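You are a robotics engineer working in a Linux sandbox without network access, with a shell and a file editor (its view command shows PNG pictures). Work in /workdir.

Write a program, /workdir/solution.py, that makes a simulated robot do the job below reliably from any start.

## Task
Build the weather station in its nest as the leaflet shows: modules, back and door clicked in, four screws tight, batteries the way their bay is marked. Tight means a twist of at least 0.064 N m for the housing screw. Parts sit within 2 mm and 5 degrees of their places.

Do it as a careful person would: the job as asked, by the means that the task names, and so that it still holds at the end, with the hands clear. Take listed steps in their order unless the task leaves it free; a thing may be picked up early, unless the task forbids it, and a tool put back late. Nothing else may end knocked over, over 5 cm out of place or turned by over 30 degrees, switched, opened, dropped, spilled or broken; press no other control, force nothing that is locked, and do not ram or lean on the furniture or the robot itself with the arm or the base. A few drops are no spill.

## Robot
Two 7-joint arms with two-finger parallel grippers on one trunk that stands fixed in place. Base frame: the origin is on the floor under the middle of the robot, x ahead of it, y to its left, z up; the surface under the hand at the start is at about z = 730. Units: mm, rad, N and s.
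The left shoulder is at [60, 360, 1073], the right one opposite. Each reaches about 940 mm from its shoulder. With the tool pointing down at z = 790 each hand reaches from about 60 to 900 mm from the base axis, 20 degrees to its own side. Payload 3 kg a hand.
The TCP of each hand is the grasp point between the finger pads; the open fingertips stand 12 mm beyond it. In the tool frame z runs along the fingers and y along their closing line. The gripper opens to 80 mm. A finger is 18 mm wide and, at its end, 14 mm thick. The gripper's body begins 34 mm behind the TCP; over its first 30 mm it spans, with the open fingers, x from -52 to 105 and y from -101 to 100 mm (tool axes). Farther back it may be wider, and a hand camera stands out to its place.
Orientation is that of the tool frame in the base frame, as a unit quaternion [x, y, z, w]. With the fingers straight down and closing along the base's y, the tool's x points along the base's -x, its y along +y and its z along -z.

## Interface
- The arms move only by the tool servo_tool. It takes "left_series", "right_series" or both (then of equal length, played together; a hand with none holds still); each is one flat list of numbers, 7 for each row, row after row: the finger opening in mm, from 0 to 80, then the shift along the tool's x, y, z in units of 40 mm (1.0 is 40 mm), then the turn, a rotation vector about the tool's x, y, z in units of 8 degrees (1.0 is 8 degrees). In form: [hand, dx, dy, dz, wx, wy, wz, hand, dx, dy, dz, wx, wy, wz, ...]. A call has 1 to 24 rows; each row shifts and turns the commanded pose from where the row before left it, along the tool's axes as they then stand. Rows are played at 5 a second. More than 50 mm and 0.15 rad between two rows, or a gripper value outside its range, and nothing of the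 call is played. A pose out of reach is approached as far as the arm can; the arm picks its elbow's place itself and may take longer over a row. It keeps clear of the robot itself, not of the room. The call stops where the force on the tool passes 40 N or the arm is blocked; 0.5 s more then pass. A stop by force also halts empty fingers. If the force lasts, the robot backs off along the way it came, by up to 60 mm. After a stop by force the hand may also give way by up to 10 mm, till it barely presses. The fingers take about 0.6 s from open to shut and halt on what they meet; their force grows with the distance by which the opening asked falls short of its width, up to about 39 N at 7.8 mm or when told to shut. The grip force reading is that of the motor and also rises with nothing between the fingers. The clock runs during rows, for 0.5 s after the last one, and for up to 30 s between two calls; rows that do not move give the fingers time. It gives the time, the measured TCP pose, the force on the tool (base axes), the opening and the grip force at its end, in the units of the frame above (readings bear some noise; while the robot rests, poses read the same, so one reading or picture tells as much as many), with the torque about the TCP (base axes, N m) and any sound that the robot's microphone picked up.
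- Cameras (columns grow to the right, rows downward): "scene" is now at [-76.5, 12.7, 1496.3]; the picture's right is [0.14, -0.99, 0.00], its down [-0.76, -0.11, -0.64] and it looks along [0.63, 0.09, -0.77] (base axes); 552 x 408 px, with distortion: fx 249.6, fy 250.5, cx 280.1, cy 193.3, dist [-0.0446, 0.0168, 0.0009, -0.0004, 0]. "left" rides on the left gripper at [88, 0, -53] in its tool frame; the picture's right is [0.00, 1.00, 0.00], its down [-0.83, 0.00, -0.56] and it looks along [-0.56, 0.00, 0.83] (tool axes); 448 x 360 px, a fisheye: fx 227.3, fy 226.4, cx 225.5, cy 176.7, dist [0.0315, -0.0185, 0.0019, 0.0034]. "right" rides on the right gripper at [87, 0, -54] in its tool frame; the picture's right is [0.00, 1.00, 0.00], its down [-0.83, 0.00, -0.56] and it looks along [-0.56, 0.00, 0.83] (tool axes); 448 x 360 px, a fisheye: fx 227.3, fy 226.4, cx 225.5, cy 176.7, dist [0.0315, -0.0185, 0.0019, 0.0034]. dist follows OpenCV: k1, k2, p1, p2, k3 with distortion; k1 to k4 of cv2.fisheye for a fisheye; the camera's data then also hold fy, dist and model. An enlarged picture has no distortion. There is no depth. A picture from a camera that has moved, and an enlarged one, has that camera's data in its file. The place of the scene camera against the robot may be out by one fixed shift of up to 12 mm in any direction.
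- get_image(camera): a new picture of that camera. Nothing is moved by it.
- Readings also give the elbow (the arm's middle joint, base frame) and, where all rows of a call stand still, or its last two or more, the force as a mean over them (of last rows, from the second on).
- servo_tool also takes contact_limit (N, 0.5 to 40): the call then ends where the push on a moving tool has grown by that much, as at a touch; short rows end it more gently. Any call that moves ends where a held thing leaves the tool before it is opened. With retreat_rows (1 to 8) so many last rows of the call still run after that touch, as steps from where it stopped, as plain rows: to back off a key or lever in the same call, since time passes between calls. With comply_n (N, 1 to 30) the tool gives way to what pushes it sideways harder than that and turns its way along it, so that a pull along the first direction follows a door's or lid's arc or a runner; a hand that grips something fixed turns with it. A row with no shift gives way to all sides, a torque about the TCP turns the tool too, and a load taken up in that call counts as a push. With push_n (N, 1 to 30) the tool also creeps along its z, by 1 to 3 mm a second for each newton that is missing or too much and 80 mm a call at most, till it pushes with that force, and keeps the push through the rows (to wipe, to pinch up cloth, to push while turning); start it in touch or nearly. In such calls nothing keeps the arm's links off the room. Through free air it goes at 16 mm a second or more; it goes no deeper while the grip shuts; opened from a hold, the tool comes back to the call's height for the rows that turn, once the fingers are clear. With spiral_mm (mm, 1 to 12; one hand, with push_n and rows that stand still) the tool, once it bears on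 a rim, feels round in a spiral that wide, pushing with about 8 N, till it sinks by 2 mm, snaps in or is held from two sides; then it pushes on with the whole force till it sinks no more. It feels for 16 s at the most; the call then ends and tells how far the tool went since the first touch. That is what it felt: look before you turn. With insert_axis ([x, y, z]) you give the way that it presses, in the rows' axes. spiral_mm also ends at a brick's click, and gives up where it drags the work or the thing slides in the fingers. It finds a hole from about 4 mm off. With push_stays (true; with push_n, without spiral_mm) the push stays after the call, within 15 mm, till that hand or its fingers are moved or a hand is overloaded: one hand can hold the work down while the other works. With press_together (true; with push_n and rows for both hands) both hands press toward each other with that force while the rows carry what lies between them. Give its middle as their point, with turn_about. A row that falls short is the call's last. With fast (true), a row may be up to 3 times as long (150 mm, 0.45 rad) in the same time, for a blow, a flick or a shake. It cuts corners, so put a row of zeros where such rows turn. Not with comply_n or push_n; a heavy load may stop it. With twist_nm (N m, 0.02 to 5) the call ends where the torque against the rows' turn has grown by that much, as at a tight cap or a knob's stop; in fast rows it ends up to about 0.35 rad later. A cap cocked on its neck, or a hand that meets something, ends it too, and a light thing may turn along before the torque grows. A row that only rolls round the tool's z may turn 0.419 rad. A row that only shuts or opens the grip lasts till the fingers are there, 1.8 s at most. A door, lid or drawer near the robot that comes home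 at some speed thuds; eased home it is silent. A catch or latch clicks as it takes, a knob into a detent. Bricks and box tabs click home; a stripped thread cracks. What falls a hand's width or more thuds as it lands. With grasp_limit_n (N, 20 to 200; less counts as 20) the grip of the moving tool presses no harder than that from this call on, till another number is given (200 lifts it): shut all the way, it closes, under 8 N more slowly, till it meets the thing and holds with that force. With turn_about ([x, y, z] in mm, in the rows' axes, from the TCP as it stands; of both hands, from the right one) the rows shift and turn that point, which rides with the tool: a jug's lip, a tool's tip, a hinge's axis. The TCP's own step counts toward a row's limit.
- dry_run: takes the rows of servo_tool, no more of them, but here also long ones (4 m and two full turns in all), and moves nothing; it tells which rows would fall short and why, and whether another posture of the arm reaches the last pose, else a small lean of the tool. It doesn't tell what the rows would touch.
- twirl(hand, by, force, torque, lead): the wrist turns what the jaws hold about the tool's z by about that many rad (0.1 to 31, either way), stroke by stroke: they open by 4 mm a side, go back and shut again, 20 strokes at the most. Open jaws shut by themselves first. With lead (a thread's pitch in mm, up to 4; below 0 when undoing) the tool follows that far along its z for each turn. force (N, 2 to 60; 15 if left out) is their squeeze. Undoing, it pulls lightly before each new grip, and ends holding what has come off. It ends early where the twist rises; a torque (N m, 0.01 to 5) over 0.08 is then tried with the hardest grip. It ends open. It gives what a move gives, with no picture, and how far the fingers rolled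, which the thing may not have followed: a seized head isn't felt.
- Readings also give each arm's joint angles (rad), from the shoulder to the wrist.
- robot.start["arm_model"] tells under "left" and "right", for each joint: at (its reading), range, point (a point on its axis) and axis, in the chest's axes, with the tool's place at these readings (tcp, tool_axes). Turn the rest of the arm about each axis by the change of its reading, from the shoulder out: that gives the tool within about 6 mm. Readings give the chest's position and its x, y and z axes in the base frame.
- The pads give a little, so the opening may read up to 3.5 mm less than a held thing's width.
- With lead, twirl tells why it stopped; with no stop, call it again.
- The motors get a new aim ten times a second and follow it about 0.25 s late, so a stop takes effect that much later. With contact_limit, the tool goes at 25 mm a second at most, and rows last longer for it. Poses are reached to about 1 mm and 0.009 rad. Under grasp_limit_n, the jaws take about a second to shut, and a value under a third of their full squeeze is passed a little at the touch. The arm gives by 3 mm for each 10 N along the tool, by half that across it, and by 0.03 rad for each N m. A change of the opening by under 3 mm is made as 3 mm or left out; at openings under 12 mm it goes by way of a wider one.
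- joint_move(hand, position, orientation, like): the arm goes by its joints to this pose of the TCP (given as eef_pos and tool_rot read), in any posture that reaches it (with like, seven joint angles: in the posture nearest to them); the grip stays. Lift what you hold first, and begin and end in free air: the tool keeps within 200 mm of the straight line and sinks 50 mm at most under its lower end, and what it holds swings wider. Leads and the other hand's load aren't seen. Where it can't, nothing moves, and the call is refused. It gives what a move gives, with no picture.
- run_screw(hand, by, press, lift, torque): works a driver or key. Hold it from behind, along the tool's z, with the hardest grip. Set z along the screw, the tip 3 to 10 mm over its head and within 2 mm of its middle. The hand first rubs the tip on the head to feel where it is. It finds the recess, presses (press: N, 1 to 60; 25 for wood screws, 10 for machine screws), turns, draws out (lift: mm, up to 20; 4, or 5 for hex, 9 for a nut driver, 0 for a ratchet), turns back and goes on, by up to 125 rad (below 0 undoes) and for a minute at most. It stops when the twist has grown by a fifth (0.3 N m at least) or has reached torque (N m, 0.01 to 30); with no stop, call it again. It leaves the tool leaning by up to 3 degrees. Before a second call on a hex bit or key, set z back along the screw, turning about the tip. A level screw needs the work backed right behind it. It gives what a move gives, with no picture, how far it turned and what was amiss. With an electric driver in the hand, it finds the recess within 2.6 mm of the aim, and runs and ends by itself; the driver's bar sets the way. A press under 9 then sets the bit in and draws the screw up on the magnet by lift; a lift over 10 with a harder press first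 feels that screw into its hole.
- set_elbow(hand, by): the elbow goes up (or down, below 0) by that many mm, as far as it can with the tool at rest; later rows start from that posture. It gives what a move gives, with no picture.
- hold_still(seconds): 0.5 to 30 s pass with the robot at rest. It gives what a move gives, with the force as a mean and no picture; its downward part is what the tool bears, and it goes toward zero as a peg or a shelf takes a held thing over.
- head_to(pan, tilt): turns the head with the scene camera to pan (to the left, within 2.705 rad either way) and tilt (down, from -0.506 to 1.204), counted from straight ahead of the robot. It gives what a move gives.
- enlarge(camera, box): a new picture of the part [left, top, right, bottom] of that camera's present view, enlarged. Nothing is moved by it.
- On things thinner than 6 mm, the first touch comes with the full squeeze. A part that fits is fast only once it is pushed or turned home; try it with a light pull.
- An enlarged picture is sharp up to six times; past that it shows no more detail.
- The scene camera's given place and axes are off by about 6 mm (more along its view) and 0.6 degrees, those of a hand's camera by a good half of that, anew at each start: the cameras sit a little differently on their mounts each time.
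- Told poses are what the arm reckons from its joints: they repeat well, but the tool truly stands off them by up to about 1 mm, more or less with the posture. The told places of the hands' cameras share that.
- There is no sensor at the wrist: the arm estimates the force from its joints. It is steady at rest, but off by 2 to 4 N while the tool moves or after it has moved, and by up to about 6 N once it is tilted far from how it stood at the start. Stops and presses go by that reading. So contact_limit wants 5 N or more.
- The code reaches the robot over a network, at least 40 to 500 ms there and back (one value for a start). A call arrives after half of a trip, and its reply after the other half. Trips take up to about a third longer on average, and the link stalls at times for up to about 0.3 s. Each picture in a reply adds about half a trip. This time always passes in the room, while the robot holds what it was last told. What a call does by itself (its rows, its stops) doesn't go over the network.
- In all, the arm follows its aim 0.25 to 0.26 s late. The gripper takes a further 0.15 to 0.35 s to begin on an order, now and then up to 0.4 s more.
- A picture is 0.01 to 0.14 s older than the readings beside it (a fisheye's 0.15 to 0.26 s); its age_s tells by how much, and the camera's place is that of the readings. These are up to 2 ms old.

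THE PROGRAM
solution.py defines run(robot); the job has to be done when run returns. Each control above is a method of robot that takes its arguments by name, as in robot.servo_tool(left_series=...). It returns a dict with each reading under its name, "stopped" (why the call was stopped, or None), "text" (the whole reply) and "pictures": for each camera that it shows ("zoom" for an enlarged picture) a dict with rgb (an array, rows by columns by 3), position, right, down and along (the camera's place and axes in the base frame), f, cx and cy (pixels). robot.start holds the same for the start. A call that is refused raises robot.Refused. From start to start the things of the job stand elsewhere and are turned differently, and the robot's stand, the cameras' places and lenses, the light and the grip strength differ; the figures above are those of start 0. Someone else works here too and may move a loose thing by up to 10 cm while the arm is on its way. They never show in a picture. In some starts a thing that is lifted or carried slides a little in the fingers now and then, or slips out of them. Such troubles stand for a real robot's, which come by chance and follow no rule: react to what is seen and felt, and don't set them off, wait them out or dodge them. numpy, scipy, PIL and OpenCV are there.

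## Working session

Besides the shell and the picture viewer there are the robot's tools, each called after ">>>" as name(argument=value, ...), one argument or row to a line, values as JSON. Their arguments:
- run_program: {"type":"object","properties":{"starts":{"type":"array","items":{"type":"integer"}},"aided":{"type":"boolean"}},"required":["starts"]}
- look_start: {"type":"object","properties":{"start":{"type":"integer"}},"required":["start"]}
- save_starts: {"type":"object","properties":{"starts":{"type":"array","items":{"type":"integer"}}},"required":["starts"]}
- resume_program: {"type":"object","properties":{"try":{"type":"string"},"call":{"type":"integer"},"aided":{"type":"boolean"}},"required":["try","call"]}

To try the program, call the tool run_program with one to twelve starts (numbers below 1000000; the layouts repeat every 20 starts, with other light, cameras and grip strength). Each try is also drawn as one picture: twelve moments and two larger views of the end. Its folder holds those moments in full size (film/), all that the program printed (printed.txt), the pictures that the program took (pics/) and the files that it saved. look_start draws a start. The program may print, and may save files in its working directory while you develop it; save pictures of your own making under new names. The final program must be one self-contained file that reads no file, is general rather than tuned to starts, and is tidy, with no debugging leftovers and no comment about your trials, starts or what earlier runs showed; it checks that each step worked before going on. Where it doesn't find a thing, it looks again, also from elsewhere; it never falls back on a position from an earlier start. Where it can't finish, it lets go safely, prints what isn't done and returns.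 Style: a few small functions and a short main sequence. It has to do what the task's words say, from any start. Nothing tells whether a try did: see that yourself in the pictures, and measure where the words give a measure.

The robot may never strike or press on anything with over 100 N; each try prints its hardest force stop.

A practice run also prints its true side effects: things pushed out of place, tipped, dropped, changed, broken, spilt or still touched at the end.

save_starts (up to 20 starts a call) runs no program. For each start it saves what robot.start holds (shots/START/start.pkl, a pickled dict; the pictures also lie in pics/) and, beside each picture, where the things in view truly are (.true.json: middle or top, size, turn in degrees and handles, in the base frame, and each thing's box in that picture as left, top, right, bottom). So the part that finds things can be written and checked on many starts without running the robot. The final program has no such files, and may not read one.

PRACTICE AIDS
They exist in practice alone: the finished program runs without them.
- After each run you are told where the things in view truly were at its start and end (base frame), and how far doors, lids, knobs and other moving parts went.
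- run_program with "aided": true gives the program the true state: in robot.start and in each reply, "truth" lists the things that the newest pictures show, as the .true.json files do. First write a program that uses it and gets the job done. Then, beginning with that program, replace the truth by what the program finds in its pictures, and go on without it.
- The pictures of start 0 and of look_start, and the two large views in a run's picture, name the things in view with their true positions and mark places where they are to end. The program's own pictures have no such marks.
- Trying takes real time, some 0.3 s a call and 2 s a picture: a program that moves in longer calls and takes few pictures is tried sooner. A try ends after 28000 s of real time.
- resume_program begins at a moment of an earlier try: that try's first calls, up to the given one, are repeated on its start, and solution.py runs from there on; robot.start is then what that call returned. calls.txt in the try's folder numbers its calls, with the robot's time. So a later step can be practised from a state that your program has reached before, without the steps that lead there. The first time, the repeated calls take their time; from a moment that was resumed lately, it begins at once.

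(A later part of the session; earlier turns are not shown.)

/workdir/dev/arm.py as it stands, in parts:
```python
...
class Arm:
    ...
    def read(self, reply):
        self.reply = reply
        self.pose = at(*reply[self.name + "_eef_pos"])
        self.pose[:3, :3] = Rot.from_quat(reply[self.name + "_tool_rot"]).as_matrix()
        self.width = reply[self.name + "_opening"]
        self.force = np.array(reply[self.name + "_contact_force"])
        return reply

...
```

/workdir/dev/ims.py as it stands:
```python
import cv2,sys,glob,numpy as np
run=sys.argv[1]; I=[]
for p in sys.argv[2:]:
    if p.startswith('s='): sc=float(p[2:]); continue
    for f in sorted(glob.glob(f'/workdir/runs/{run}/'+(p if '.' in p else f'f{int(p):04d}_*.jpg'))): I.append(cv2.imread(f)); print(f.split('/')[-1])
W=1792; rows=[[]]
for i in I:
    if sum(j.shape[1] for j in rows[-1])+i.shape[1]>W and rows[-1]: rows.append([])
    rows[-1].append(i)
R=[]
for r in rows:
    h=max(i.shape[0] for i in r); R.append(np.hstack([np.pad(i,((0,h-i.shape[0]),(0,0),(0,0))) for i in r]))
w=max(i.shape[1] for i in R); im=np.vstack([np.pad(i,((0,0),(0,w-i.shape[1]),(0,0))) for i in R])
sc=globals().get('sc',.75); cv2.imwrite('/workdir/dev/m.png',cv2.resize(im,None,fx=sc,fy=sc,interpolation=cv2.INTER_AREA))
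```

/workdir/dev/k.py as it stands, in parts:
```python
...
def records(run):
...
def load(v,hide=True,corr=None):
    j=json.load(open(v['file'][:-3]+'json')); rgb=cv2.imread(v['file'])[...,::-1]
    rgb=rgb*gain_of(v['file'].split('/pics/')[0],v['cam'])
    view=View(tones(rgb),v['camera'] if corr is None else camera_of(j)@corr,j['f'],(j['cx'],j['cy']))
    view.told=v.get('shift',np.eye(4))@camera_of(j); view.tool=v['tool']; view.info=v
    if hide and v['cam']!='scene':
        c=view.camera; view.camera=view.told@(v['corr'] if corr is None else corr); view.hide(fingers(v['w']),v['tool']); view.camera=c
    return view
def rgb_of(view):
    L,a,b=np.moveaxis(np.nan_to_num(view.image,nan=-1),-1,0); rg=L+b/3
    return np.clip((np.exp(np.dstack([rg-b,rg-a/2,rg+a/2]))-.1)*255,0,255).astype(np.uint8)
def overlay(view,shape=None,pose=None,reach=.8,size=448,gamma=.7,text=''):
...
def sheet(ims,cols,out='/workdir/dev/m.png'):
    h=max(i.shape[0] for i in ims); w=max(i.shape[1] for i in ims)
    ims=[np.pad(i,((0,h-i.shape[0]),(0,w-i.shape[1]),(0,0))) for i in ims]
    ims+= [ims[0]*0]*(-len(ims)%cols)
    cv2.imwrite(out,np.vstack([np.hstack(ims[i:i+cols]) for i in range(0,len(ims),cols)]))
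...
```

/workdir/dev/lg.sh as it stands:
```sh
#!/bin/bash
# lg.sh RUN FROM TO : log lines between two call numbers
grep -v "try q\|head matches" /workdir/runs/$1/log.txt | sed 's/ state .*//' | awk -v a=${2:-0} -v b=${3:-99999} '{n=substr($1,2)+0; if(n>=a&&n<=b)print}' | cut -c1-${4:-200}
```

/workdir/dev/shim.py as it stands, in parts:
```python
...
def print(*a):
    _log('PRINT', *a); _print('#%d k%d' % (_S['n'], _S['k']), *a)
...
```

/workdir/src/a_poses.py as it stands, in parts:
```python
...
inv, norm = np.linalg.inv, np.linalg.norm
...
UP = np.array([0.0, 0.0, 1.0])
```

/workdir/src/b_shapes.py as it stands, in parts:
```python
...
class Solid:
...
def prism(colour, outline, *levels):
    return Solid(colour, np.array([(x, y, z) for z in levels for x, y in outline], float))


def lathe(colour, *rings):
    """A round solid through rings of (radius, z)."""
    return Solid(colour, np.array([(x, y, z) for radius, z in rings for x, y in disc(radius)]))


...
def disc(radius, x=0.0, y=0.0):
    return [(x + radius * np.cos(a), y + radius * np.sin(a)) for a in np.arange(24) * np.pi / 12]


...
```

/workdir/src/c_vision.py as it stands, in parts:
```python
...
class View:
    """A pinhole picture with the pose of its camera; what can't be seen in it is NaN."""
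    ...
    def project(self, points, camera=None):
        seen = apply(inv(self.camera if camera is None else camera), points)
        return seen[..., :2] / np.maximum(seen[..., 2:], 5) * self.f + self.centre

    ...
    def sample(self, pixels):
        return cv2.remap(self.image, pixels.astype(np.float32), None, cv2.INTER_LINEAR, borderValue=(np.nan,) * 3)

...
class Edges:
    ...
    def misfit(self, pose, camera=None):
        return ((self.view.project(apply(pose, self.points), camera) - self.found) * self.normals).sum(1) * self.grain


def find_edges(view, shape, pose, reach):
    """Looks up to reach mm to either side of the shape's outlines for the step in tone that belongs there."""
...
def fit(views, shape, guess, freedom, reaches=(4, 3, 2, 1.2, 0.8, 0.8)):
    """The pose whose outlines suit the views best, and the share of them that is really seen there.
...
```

```bash
cd /workdir && dev/lg.sh 051_start204 425 460 250 | grep -v POSTURE; echo; dev/lg.sh 051_start213 432 460 250| grep -v POSTURE; echo; dev/lg.sh 052_start217 115 140 250| grep -v POSTURE; echo; dev/lg.sh 052_start219 1035 1075 250| grep -v POSTURE; echo;  dev/lg.sh 052_start219 1490 1520 250| grep -v POSTURE
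```

```text
#433 513s   lower left left 0.5 err [ 0.2 -0.3  0.5] [ 0.4 -0.2 -0.1] [797.1  -0.3 756.9] lean[-3.8 -9.3] yaw-25 F [0.3, 2.1, -0.2]
#434 514s   gripped left radio module fit w 29.3 slip [0.6 0.  1.9] [ 0.  10.3  0. ]
#436 516s   fit check_load RADIO q0.88 moved [0.2 0.1 0.4] [ 0.1 -0.2 -0.2]
#436 516s     slip [0.8 0.1 2.3] [ 0.2 10.1 -0.2] w 29.3 TRUE d=[ 0.2  0.3 -0.2] yaw-24.0 tilt0
#437 518s     servo_tool left  [716.7, -149.9, 812.3] F [0.7, 2.2, -0.3] left hand out of reach, approached as far as the arm can: row 7 (row 7: the arm is stretched; short by 12.0 mm and 0.035 rad)
#438 519s     servo_tool left  [714.4, -152.2, 812.6] F [-0.3, -0.9, -0.1] left hand out of reach, approached as far as the arm can: row 1 (row 1: the arm is stretched; short by 27.0 mm and 0.087 rad)
#439 520s     servo_tool left  [712.1, -155.1, 813.0] F [0.8, 0.4, -2.1] left hand out of reach, approached as far as the arm can: row 1 (row 1: the arm is stretched; short by 27.0 mm and 0.087 rad)
#439 520s PRINT Trying again: the left hand fell short of its aim.
#443 532s     servo_tool left  [636.8, -232.2, 829.2] F [-0.3, 0.8, -1.1] left hand out of reach, approached as far as the arm can: row 19 (row 19: the arm is stretched; short by 12.0 mm and 0.017 rad)
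#445 533s     servo_tool left  [636.9, -232.1, 829.2] F [-0.6, -1.3, 0.8] left hand out of reach, approached as far as the arm can: row 1 (row 1: the arm is stretched; short by 33.0 mm and 0.035 rad)
#446 534s     servo_tool left  [636.2, -233.3, 829.2] F [0.9, -0.2, -0.6] left hand out of reach, approached as far as the arm can: row 1 (row 1: the arm is stretched; short by 32.0 mm and 0.035 rad)
#446 534s PRINT Trying again: the left hand fell short of its aim.
#450 544s     servo_tool left  [549.8, 19.4, 868.6] F [2.4, -0.2, -0.5] heard: thud | stopped in row 13 (left hand): the held thing left the tool; the commanded pose is now the measured one
#450 544s PRINT Trying again: the left hand was stopped: stopped in row 13 (left hand): the held thing left the tool; the commanded pose is now the measured one.
#451 546s MOUNT 5 radio module
#453 548s   hand matches 0.02[656.  42.]

#435 526s   fit take RADIO q0.82 moved [ 0.1 -0.3  0.5] [ 0.9 -0.4  0.4] [ 518.2 -295.3  735.7] lean[16.2  0.1] yaw-139.3 TRUE d=[-0.8 -0.2  0.4] yaw132.0 tilt17
#446 538s   lower right left 0.1 err [-0.2 -0.1  0.1] [-0.   0.3 -0.4] [ 517.9 -296.8  752.6] lean[-0.   0.3] yaw130 F [1.0, -0.2, 0.9]
#447 540s   gripped right radio module fit w 29.4 slip [0.1 0.  0. ] [  0.  -12.2   0. ]
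#448 541s     servo_tool right  [518.6, -296.9, 811.7] F [0.2, 0.4, -1.1] stopped in row 4 (right hand): the held thing left the tool; the commanded pose is now the measured one
#448 541s PRINT Trying again: the right hand was stopped: stopped in row 4 (right hand): the held thing left the tool; the commanded pose is now the measured one.
#449 542s MOUNT 5 radio module
#451 547s   hand matches 0.12[ 619. -342.] 0.05[ 564. -288.] 0.03[ 550. -295.]
#455 552s   identify right RADIO s0.12 q0.29 [ 626.2 -341.2  726.7] lean[-7.5 -5.5] yaw-92.9 TRUE d=[ 73.5 -35.3  -2.4] yaw-149.0 tilt171

#120 178s   fit take GLASS q0.85 moved [ 0.  -0.1 -0.5] [-0.4 -0.5 -0. ] [516.7 400.5 745.6] lean[-0.3 -0.1] yaw0.1 TRUE d=[0.7 0.5 0.1] yaw-90.0 tilt0
#126 186s   lower left left -0.5 err [-0.3  0.1 -0.5] [-0.1 -0.1 -0.2] [516.4 395.9 757.6] lean[-0.1 -0.1] yaw-90 F [-0.3, 0.1, -0.1]
#127 188s   gripped left display glass fit w 42.3 slip [-0.2  0.  -0.6] [ 0.  -0.3  0. ]
#129 190s   fit check_load GLASS q0.95 moved [0.1 0.2 0.4] [-0.   0.2 -0.1]
#129 190s     slip [-0.1  0.2 -0.2] [-0.  -0.1 -0.1] w 42.3 TRUE d=[ 0.7  0.8 -0.1] yaw-90.0 tilt0
#130 192s     servo_tool left  [590.4, 206.9, 805.5] F [-1.0, -0.1, -0.9] stopped in row 6 (left hand): the held thing left the tool; the commanded pose is now the measured one
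#130 192s PRINT Trying again: the left hand was stopped: stopped in row 6 (left hand): the held thing left the tool; the commanded pose is now the measured one.
#131 193s MOUNT 0 display glass
#133 197s   hand matches 0.35[553. 262.] 0.11[582. 223.] 0.08[535. 241.] 0.06[491. 117.]

#1037 1759s   fit take SCREW q0.34 moved [-0.1 -1.3  0.9] [0.2 0.  0.2] [ 468.1 -141.9  749.4] lean[-79.3  -5.4] yaw-175.3 TRUE d=[-67.4 -38.1   9.8] yaw126.0 tilt80
#1045 1769s   lower right left -0.2 err [-0.3  0.2 -0.2] [-0.3 -0.5  0.2] [ 467.9 -143.7  759.6] lean[-0.3 -0.5] yaw94 F [0.0, 0.7, 1.6]
#1046 1770s   gripped right screw pass w 4.8 slip [ 0.   0.  -0.1] [-0.  -0.8  0. ]
#1048 1772s   fit check_load SCREW q0.38 moved [-0.   0.  -0.4] [-0.   0.4  0.1]
#1048 1772s     slip [ 0.   0.  -0.5] [-0.  -0.4  0.1] w 4.8 TRUE d=[-122.   -14.3   16.6] yaw-11.0 tilt0
#1054 1786s     servo_tool left  [452.0, -2.5, 984.2] F [-0.8, 0.8, 2.5] stops so far: 1, the hardest at 44 N | stopped in row 2 (right hand): the force on the tool passed its limit at 44 N (the readings are from after the stop); the commanded pose i
#1055 1787s     servo_tool left  [451.4, 5.6, 984.1] F [-0.3, -3.2, -0.6] stops so far: 1, the hardest at 44 N | stopped in row 2 (left hand): the held thing left the tool; the commanded pose is now the measured one
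#1055 1787s PRINT Trying again: the left hand was stopped: stopped in row 2 (left hand): the held thing left the tool; the commanded pose is now the measured one.
#1064 1805s   lower right left 8.1 err [ 0.  -0.1  8.2] [ 0.1 -0.1  0. ] [ 468.1 -175.5  755.3] lean[-0.3  0.1] yaw69 F [0.7, 2.0, 0.0]
#1066 1808s MOUNT 11 screw
#1068 1811s   hand matches 0.13[ 465. -194.] 0.12[ 461. -205.] 0.12[ 556. -239.] 0.10[ 475. -168.]
#1072 1816s   identify right SCREW s0.13 q0.42 [ 467.1 -187.4  746.3] lean[ 72.6 -40.7] yaw-29.2 TRUE d=[-125.8  -74.3  -32.7] yaw-11.0 tilt0

#1494 3437s   fit take DRIVER q0.59 moved [ 0.4 -0.2 -0.7] [ 0.  -1.  -0.5] [ 456.2 -254.   743.1] lean[-84.5  16.2] yaw170.1 TRUE d=[-0.6 -1.  -2.8] yaw-100.0 tilt0
#1510 3456s   lower right left 1.0 err [-0.1  0.2  1. ] [-0.3  0.4 -0. ] [ 479.7 -130.2  752.8] lean[-0.3  0.4] yaw79 F [0.1, 0.2, 1.6]
#1511 3458s   gripped right screwdriver pass w 27.5 slip [-0.3  0.   1.6] [ 0.  -0.9 -0. ]
#1512 3459s     servo_tool right  [479.7, -129.3, 808.8] F [-0.9, 0.1, -0.9] stops so far: 1, the hardest at 44 N | stopped in row 4 (right hand): the held thing left the tool; the commanded pose is now the measured one
#1512 3459s PRINT Trying again: the right hand was stopped: stopped in row 4 (right hand): the held thing left the tool; the commanded pose is now the measured one.
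#1515 3464s   hand matches 0.24[ 475. -149.] 0.16[494. -46.] 0.08[ 537. -195.] 0.08[513. -46.]
```

```bash
cd /workdir && dev/lg.sh 052_start219 1005 1037 200 | grep -v POSTURE; ls runs/052_start219/f10[0-4]*; python3 dev/ims.py 052_start219 1037 s=0.9
```

```text
#1014 1720s   hand matches 0.25[536. -97.] 0.18[530. -12.] 0.18[ 468. -132.] 0.14[506.  21.]
#1018 1726s   identify right SCREW s0.25 q0.40 [528.1 -98.1 737.7] lean[-8.1 78.7] yaw95.2 TRUE d=[ 0.9 -1.2 -1.8] yaw126.0 tilt80
#1022 1731s   identify right SCREW s0.18 q0.23 [540.5  -5.4 731.5] lean[ 41.  -66.1] yaw-58.0 TRUE d=[-55.2 110.4 -46.9] yaw-11.0 tilt0
#1026 1736s   identify right SCREW s0.18 q0.53 [ 468.2 -140.7  748.5] lean[-79.5  -5.2] yaw-175.5 TRUE d=[-67.3 -36.8   8.9] yaw126.0 tilt80
#1031 1748s   fit locate BACK q0.72 moved [-0.9  0.2  0.3] [ 0.1 -0.   0.6] [616.7 -24.1 756.4] lean[ 0.2 -0.3] yaw0.5 TRUE d=[ 0.6 -0.1  0.4] yaw-90.0 tilt0
#1031 1748s  TAKE screw pass right pitch 0 placer left twist 21 stretch 390
#1037 1759s   fit take SCREW q0.34 moved [-0.1 -1.3  0.9] [0.2 0.  0.2] [ 468.1 -141.9  749.4] lean[-79.3  -5.4] yaw-175.3 TRUE d=[-67.4 -38.1   9.8] yaw126.0 tilt80
runs/052_start219/f1001_offset_from_seat_SCREW_HEAD.jpg
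runs/052_start219/f1018_identify_SCREW.jpg
runs/052_start219/f1022_identify_SCREW.jpg
runs/052_start219/f1026_identify_SCREW.jpg
runs/052_start219/f1031_locate_BACK.jpg
runs/052_start219/f1037_take_SCREW.jpg
runs/052_start219/f1048_check_load_SCREW.jpg
f1037_take_SCREW.jpg
```

View /workdir/dev/m.png

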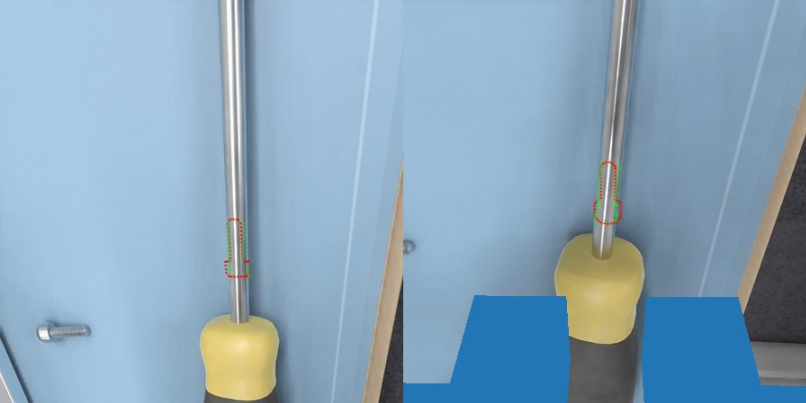

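```bash
cd /workdir && dev/lg.sh 052_start210 1180 1275 260 | grep -v POSTURE | head -50; python3 dev/ims.py 052_start210 1208 1217 1235 1257 s=0.9
```

```text
#1180 2366s   lower left left 0.3 err [-1.1 -0.9  0.3] [-0.2  0.2 -0. ] [635.5  31.1 793.3] lean[-0.2  0.2] yaw39 F [-0.3, 2.1, 1.2]
#1181 2397s     twirl left  [636.0, 31.5, 792.8] F [0.3, 0.3, 2.0] fingers rolled: 6.772 | strokes: 4 | stopped: the twist at the wrist rose to the torque asked for
#1187 2404s   fit offset_from_seat SCREW_HEAD q0.47 moved [-0.8 -1.2  0.7] [0.  0.  0.1] [635.8  30.8 768.9] lean[0.1 0. ] yaw-0.3 TRUE d=[-0.2 -0.2  6.8] yaw-82.0 tilt0
#1200 2416s   hand matches 0.30[ 466. -162.] 0.09[494. -58.] 0.07[ 583. -176.] 0.07[ 588. -200.]
#1208 2426s   identify right DRIVER s0.30 q0.52 [ 466.2 -261.4  743.7] lean[-86.5   0.3] yaw179.5 TRUE d=[-1.4  0.4 -3.1] yaw-90.0 tilt0
#1208 2426s  TAKE screwdriver pass right pitch 0 placer left twist 16 stretch 394
#1217 2438s   fit take DRIVER q0.56 moved [ 0.5  0.5 -0.4] [-0.1  0.3 -0.2] [ 466.3 -260.9  743.5] lean[-86.6   0.7] yaw179.5 TRUE d=[-0.9  0.9 -3.4] yaw-90.0 tilt0
#1232 2454s   lower right left 0.2 err [-0.   0.4  0.2] [-0.  0. -0.] [ 467.3 -134.8  751.1] lean[ 0. -0.] yaw90 F [-1.1, 1.2, -1.6]
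#1233 2455s   gripped right screwdriver pass w 28.1 slip [0.2 0.  0.3] [ 0.  0. -0.]
#1235 2456s   fit check_load DRIVER q0.82 moved [ 0.1 -0.4 -0.1] [ 0.   0.6 -0.1]
#1235 2456s     slip [ 0.4 -0.3  0.4] [ 0.   0.6 -0.1] w 28.1 TRUE d=[-0.3  0.4 -3.3] yaw-90.0 tilt0
#1246 2474s   lower left left 0.3 err [-0.2 -0.1  0.3] [ 0.1  0.1 -0.2] [449.5   0.2 979.6] lean[0.1 0.2] yaw-90 F [-0.1, 1.8, 2.3]
#1247 2476s   gripped left screwdriver fit w 32.9 slip [-0.1  0.   0.1] [ 0.  -0.1  0. ]
#1255 2489s   fit locate BACK q0.81 moved [ 0.6 -0.6 -0. ] [0.1 0.  0.6] [618.4 -74.4 756. ] lean[ 0.1 -0. ] yaw0.2 TRUE d=[0.4 0.6 0. ] yaw-90.0 tilt0
#1257 2491s   fit check_load DRIVER q0.52 moved [ 0.3  0.2 -0.6] [-0.3 -1.5 -0. ]
#1257 2491s     slip [ 1.8 -0.1 -0.5] [-0.3 -1.6 -0. ] w 32.9 TRUE d=[0.3 2.9 1.8] yaw-91.0 tilt87
#1260 2495s   lower left left -0.3 err [ 0.   0.5 -0.3] [ 0.3 -0.3 -0. ] [ 590.9 -172.7  962.4] lean[ 2.  -0.1] yaw-90 F [-1.5, 1.6, -0.6]
#1261 2558s     run_screw left  [589.0, -171.4, 955.9] F [-1.0, 1.6, 1.0] turned: 0.0 | stopped: the bit has found no recess
#1266 2562s   fit locate BACK q0.86 moved [-0.3  0.3  0.9] [ 0.  -0.   0.1] [618.1 -74.1 756.9] lean[ 0.2 -0. ] yaw0.4 TRUE d=[0.1 0.9 0.9] yaw-90.0 tilt0
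#1268 2564s   fit check_load DRIVER q0.52 moved [ 0.4  0.1 -0.2] [-0.1  0.1 -0. ]
#1268 2564s     slip [ 2.1 -0.  -0.7] [-0.3 -1.5 -0.1] w 32.9 TRUE d=[0.2 1.9 2.5] yaw-95.0 tilt90
#1271 2568s   lower left left 0.3 err [-0.2 -0.2  0.3] [ 0.2  0.  -0.1] [ 590.5 -173.6  963.6] lean[1.9 0.3] yaw-90 F [0.2, 0.7, 0.3]
#1272 2631s     run_screw left  [586.7, -171.6, 955.9] F [0.3, 0.0, 1.5] turned: 0.0 | stopped: the bit has found no recess
f1208_identify_DRIVER.jpg
f1217_take_DRIVER.jpg
f1235_check_load_DRIVER.jpg
f1257_check_load_DRIVER.jpg
```

View /workdir/dev/m.png

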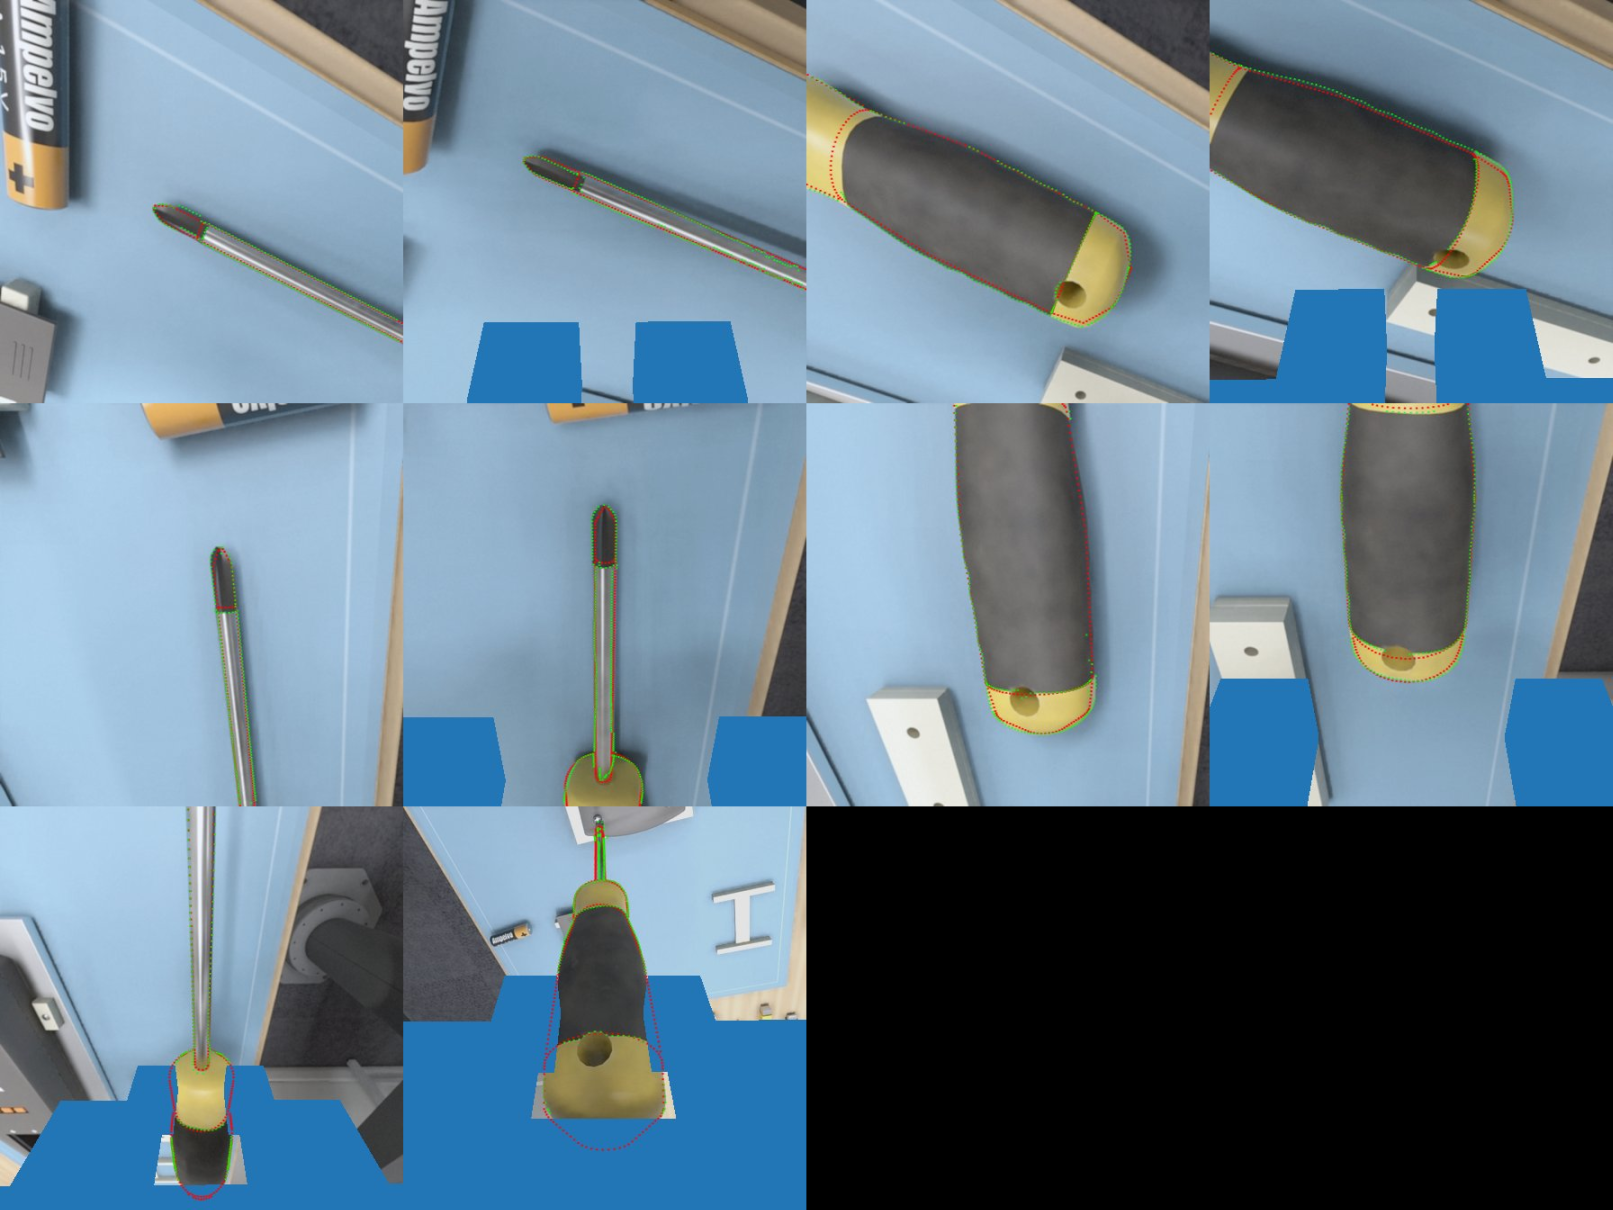

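```bash
cd /workdir && cat > dev/d1.py <<'EOF'
exec(open('/workdir/dev/k.py').read())
for run in ('052_start210','052_start219'):
    R=[r for r in records(run) if r['name']=='DRIVER' and r['who']!='matches']
    print(run,[(r['n'],r['who'],round(r['result'][1],2)) for r in R][:24])
R=[r for r in records('052_start210') if r['name']=='DRIVER' and r['who'] in('identify','take')]
ims=[]
for r in R[:4]:
    pose=r['result'][0]
    for v in r['views'][2:]:
        view=load(v)
        # plane through the axis, level across
        ax=pose[:3,2]; side=np.cross(UP,ax); side/=norm(side)
        zz,ss=np.meshgrid(np.arange(90,215,.15),np.arange(-22,22,.15))
        P=pose[:3,3]+zz[...,None]*ax+ss[...,None]*side
        im=(255*(rgb_of(View(view.sample(view.project(P)),None,1,(0,0)))/255.)**.7).astype(np.uint8).copy()
        for z in range(90,215,10): cv2.line(im,(int((z-90)/.15),0),(int((z-90)/.15),12),(0,0,255)); cv2.putText(im,str(z),(int((z-90)/.15),24),0,.4,(0,0,255))
        for s in (-15,-10,0,10,15): im[int((s+22)/.15),::6]=(0,0,255)
        ims.append(im)
sheet(ims,2)
EOF
python3 dev/d1.py
```

```text
052_start210 [(1208, 'identify', np.float64(0.52)), (1217, 'take', np.float64(0.56)), (1235, 'check_load', np.float64(0.82)), (1257, 'check_load', np.float64(0.52)), (1268, 'check_load', np.float64(0.52)), (1279, 'check_load', np.float64(0.55)), (1290, 'check_load', np.float64(0.58)), (1301, 'check_load', np.float64(0.62)), (1312, 'check_load', np.float64(0.26)), (1323, 'check_load', np.float64(0.28)), (1334, 'check_load', np.float64(0.33)), (1345, 'check_load', np.float64(0.25)), (1356, 'check_load', np.float64(0.38)), (1367, 'check_load', np.float64(0.31)), (1368, 'check_load', np.float64(0.43)), (1404, 'identify', np.float64(0.5)), (1413, 'take', np.float64(0.59)), (1431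, 'check_load', np.float64(0.85)), (1453, 'check_load', np.float64(0.5)), (1464, 'check_load', np.float64(0.47)), (1475, 'check_load', np.float64(0.48)), (1486, 'check_load', np.float64(0.52)), (1497, 'check_load', np.float64(0.57)), (1508, 'check_load', np.float64(0.55))]
052_start219 [(1244, 'identify', np.float64(0.51)), (1253, 'take', np.float64(0.47)), (1272, 'check_load', np.float64(0.82)), (1294, 'check_load', np.float64(0.6)), (1306, 'check_load', np.float64(0.51)), (1316, 'check_load', np.float64(0.51)), (1327, 'check_load', np.float64(0.51)), (1338, 'check_load', np.float64(0.6)), (1349, 'check_load', np.float64(0.43)), (1360, 'check_load', np.float64(0.5)), (1371, 'check_load', np.float64(0.53)), (1382, 'check_load', np.float64(0.51)), (1393, 'check_load', np.float64(0.55)), (1404, 'check_load', np.float64(0.55)), (1415, 'check_load', np.float64(0.57)), (1426, 'check_load', np.float64(0.54)), (1437, 'check_load', np.float64(0.53)), (1448, 'check_load', np.float64(0.47)), (1449, 'check_load', np.float64(0.54)), (1485, 'identify', np.float64(0.43)), (1494, 'take', np.float64(0.59)), (1523, 'identify', np.float64(0.49)), (1532, 'take', np.float64(0.62)), (1550, 'check_load', np.float64(0.82))]
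```

View /workdir/dev/m.png

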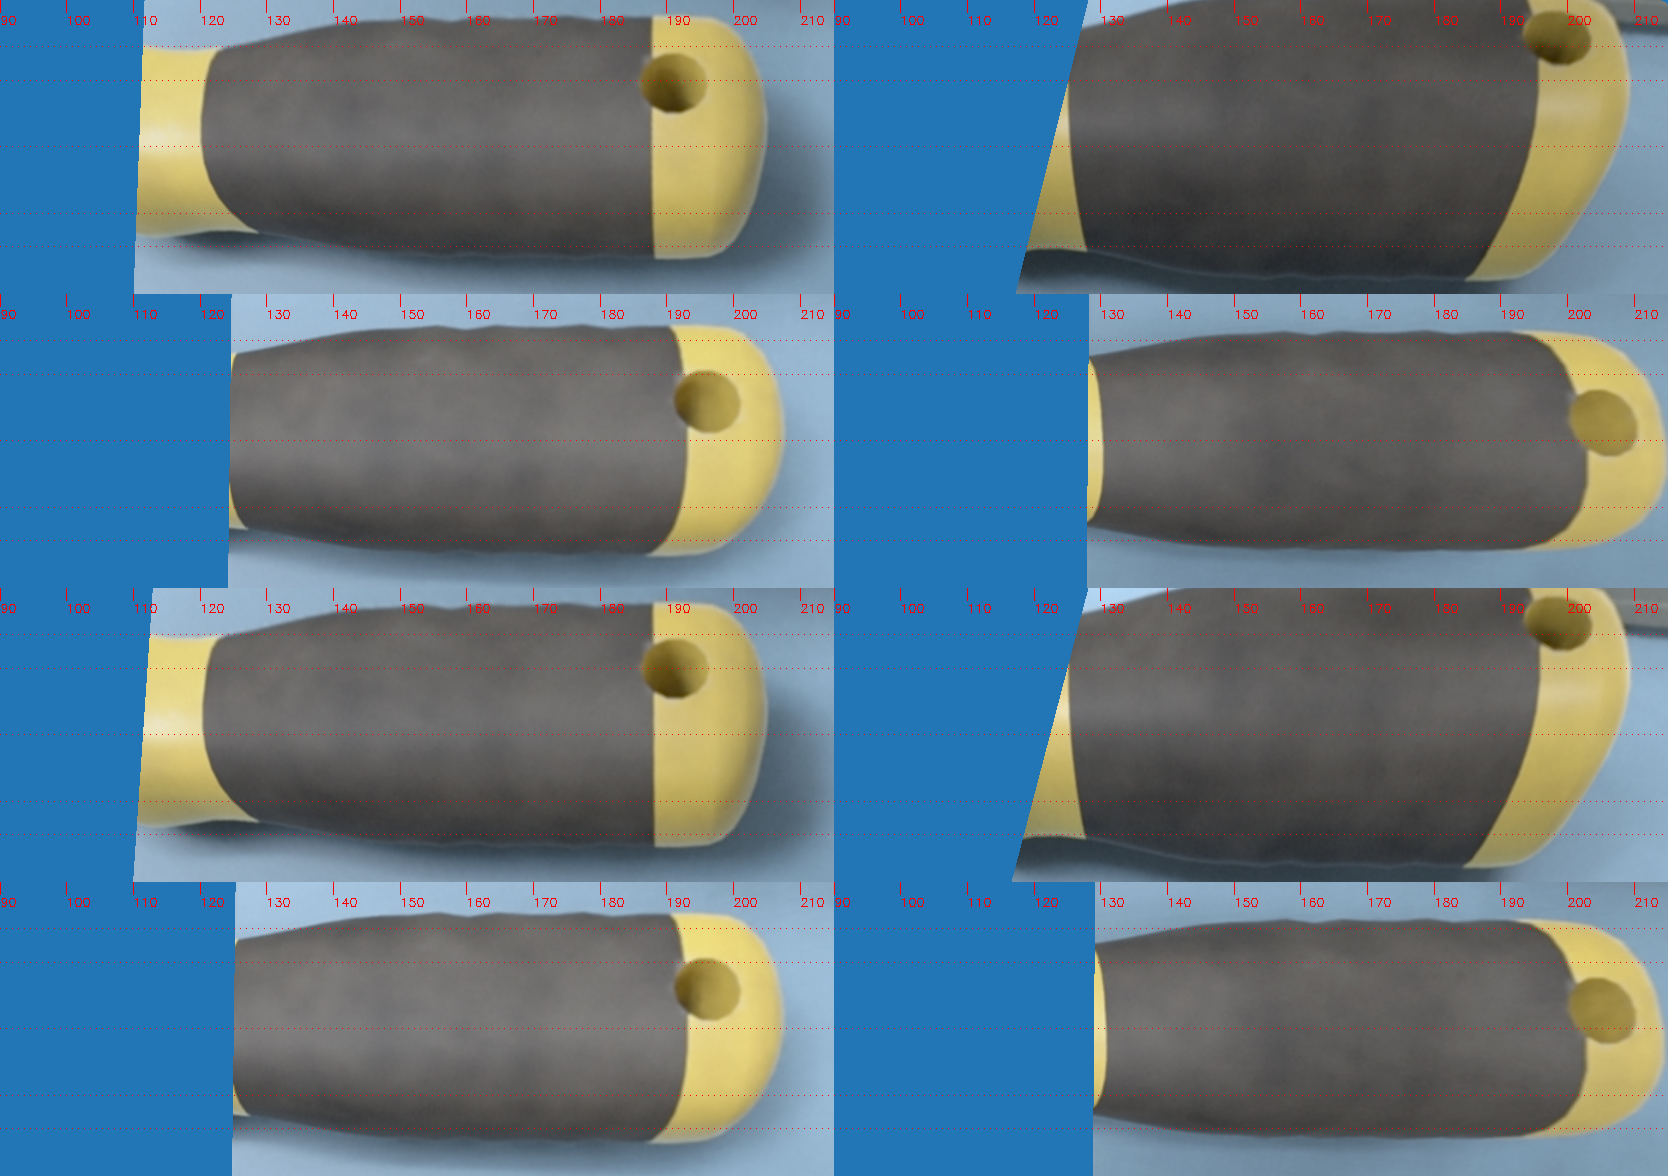

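```bash
cd /workdir && cat > dev/d2.py <<'EOF'
exec(open('/workdir/dev/k.py').read())
R=[]
for run in ('052_start210','052_start219'):
    A=[r for r in records(run) if r['name']=='DRIVER' and r['who']!='matches']
    R+=[r for r in A if r['n'] in (1208,1217,1235,1257,1453,1244,1253,1272,1294)]
for r in R: r['V']=[load(v) for v in r['views']]; r['pose']=r['result'][0]
def sq(n):
    a=np.arange(24)*np.pi/12; c,s=np.cos(a),np.sin(a); return np.c_[c,s]/((abs(c)**n+abs(s)**n)**(1/n))[:,None]
def shape(p):
    o=sq(p['n']); L=lambda c,*rings: Solid(c,np.array([(x*r,y*r,z) for r,z in rings for x,y in o]))
    return [lathe("black", (0.6, 0), (2.5, 4), (2.5, 14)), prism("steel", disc(p['rs']), 14, p['z0']),
      L('yellow',(p['r0'],p['z0']),(p['r1'],p['z0']+3),(p['r2'],p['z0']+9),(p['r3'],p['z1'])), L('grey',(p['r3'],p['z1']),(p['r4'],145),(p['r5'],155),(p['r5'],p['z2'])),
      L('yellow',(p['r5'],p['z2']),(p['r6'],196),(p['r7'],201),(7,p['z3']))]
p=dict(n=3,rs=2.6,z0=100,r0=9,r1=12,r2=13.2,r3=13,z1=125,r4=16,r5=16.4,z2=188,r6=16,r7=13.5,z3=204)
step=dict(n=.4,rs=.15,z0=.8,r0=1,r1=.6,r2=.5,r3=.4,z1=.8,r4=.3,r5=.3,z2=.8,r6=.5,r7=1,z3=.8)
def cost(p,keep=False):
    S=shape(p); c=0
    for r in R:
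        fr=np.array([3,3,2,1.5,1.5,4]) if r['who']!='check_load' else np.array([1,.5,2,.5,2,.5])
        pose,q=fit(r['V'],S,r['pose'],fr,(2,1.2))
        E=[find_edges(v,S,pose,1.5) for v in r['V']]
        c+=1-sum(np.exp(-(e.misfit(pose)/.5)**2).sum() for e in E)/sum(e.sought for e in E)
        if keep: r['pose']=pose; r['q']=q
    return c/len(R)
best=cost(p,True); best=cost(p,True)
for it in range(3):
    for k in p:
        for s in (1,-1):
            moved=False
            while True:
                t=dict(p); t[k]+=s*step[k]/(1+it*.5); c=cost(t)
                if c<best-1e-4: p,best,moved=t,c,True
                else: break
            if moved: break
    best=cost(p,True); print(it,round(best,3),{k:round(v,2) for k,v in p.items()},[round(r['q'],2) for r in R],flush=True)
for r in R: print(r['n'],r['who'],r['pose'][:3,3],r['guess'][:3,3],r['result'][0][:3,3])
S=shape(p); sheet([overlay(v,S,r['pose']) for r in R[:4] for v in r['V'][-2:]],4,'/workdir/dev/m1.png')
EOF
(python3 dev/d2.py > dev/d2.out 2>&1 &); cat dev/mech_lib.py | head -5; python3 - <<'EOF'
import json
for s in (0,3,7,9,19):
    t=json.load(open(f'/workdir/shots/{s}/pics/000_scene.true.json'))
    t=t if isinstance(t,list) else t.get('things',t)
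    print(s,[(x['name'],x.get('centre')) for x in t if 'screw' in x['name']])
EOF
ls runs/052_start210 | grep -v jpg; cat runs/052_start210/printed.txt | tail -30 | cut -c1-400
```

```text
np.set_printoptions(precision=1,suppress=True,linewidth=170)
def zoom(H,pt,half):
    c=np.array([87,0,-54]); d=apply(inv(H.pose),pt)-c
    x,y,z=d@[0,1,0],d@[-.828,0,-.56],d@[-.56,0,.828]
    r=np.hypot(x,y)+1e-9; th=np.arctan2(r,z); th=th*(1+.0315*th**2-.0185*th**4)
0 [('housing screw', [461.0, -21.0, 741.0]), ('housing screw', [472.0, 28.0, 741.0]), ('housing screw', [484.0, -34.0, 741.0]), ('screw rack', [468.0, 150.0, 743.0])]
3 [('housing screw', [518.0, 51.0, 750.0]), ('housing screw', [518.0, 17.0, 750.0]), ('housing screw', [521.0, -137.0, 741.0]), ('housing screw', [534.0, -98.0, 741.0])]
7 [('housing screw', [506.0, 11.0, 741.0]), ('screw rack', [518.0, 150.0, 743.0])]
9 [('housing screw', [479.0, -137.0, 741.0]), ('cross screwdriver', [418.0, -160.0, 753.0])]
19 [('housing screw', [529.0, -57.0, 741.0]), ('housing screw', [535.0, -97.0, 741.0]), ('housing screw', [521.0, -130.0, 741.0]), ('housing screw', [518.0, -1.0, 750.0])]
calls.txt
film
film.png
keep.pkl
log.txt
pics
printed.txt
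solution.py
#446 k5 Trying again: the fingers have no room at the radio module.
#1022 k10 Trying again: the screw does not go in.
#1367 k12 Trying again: the screwdriver has slid in the fingers.
#2075 k12 Stopped, because 3 screws are not tight. Not done: the screws; the batteries and the door.
#2076 k12 real 7763 s, cpu 122 s, sim 6465 s
```

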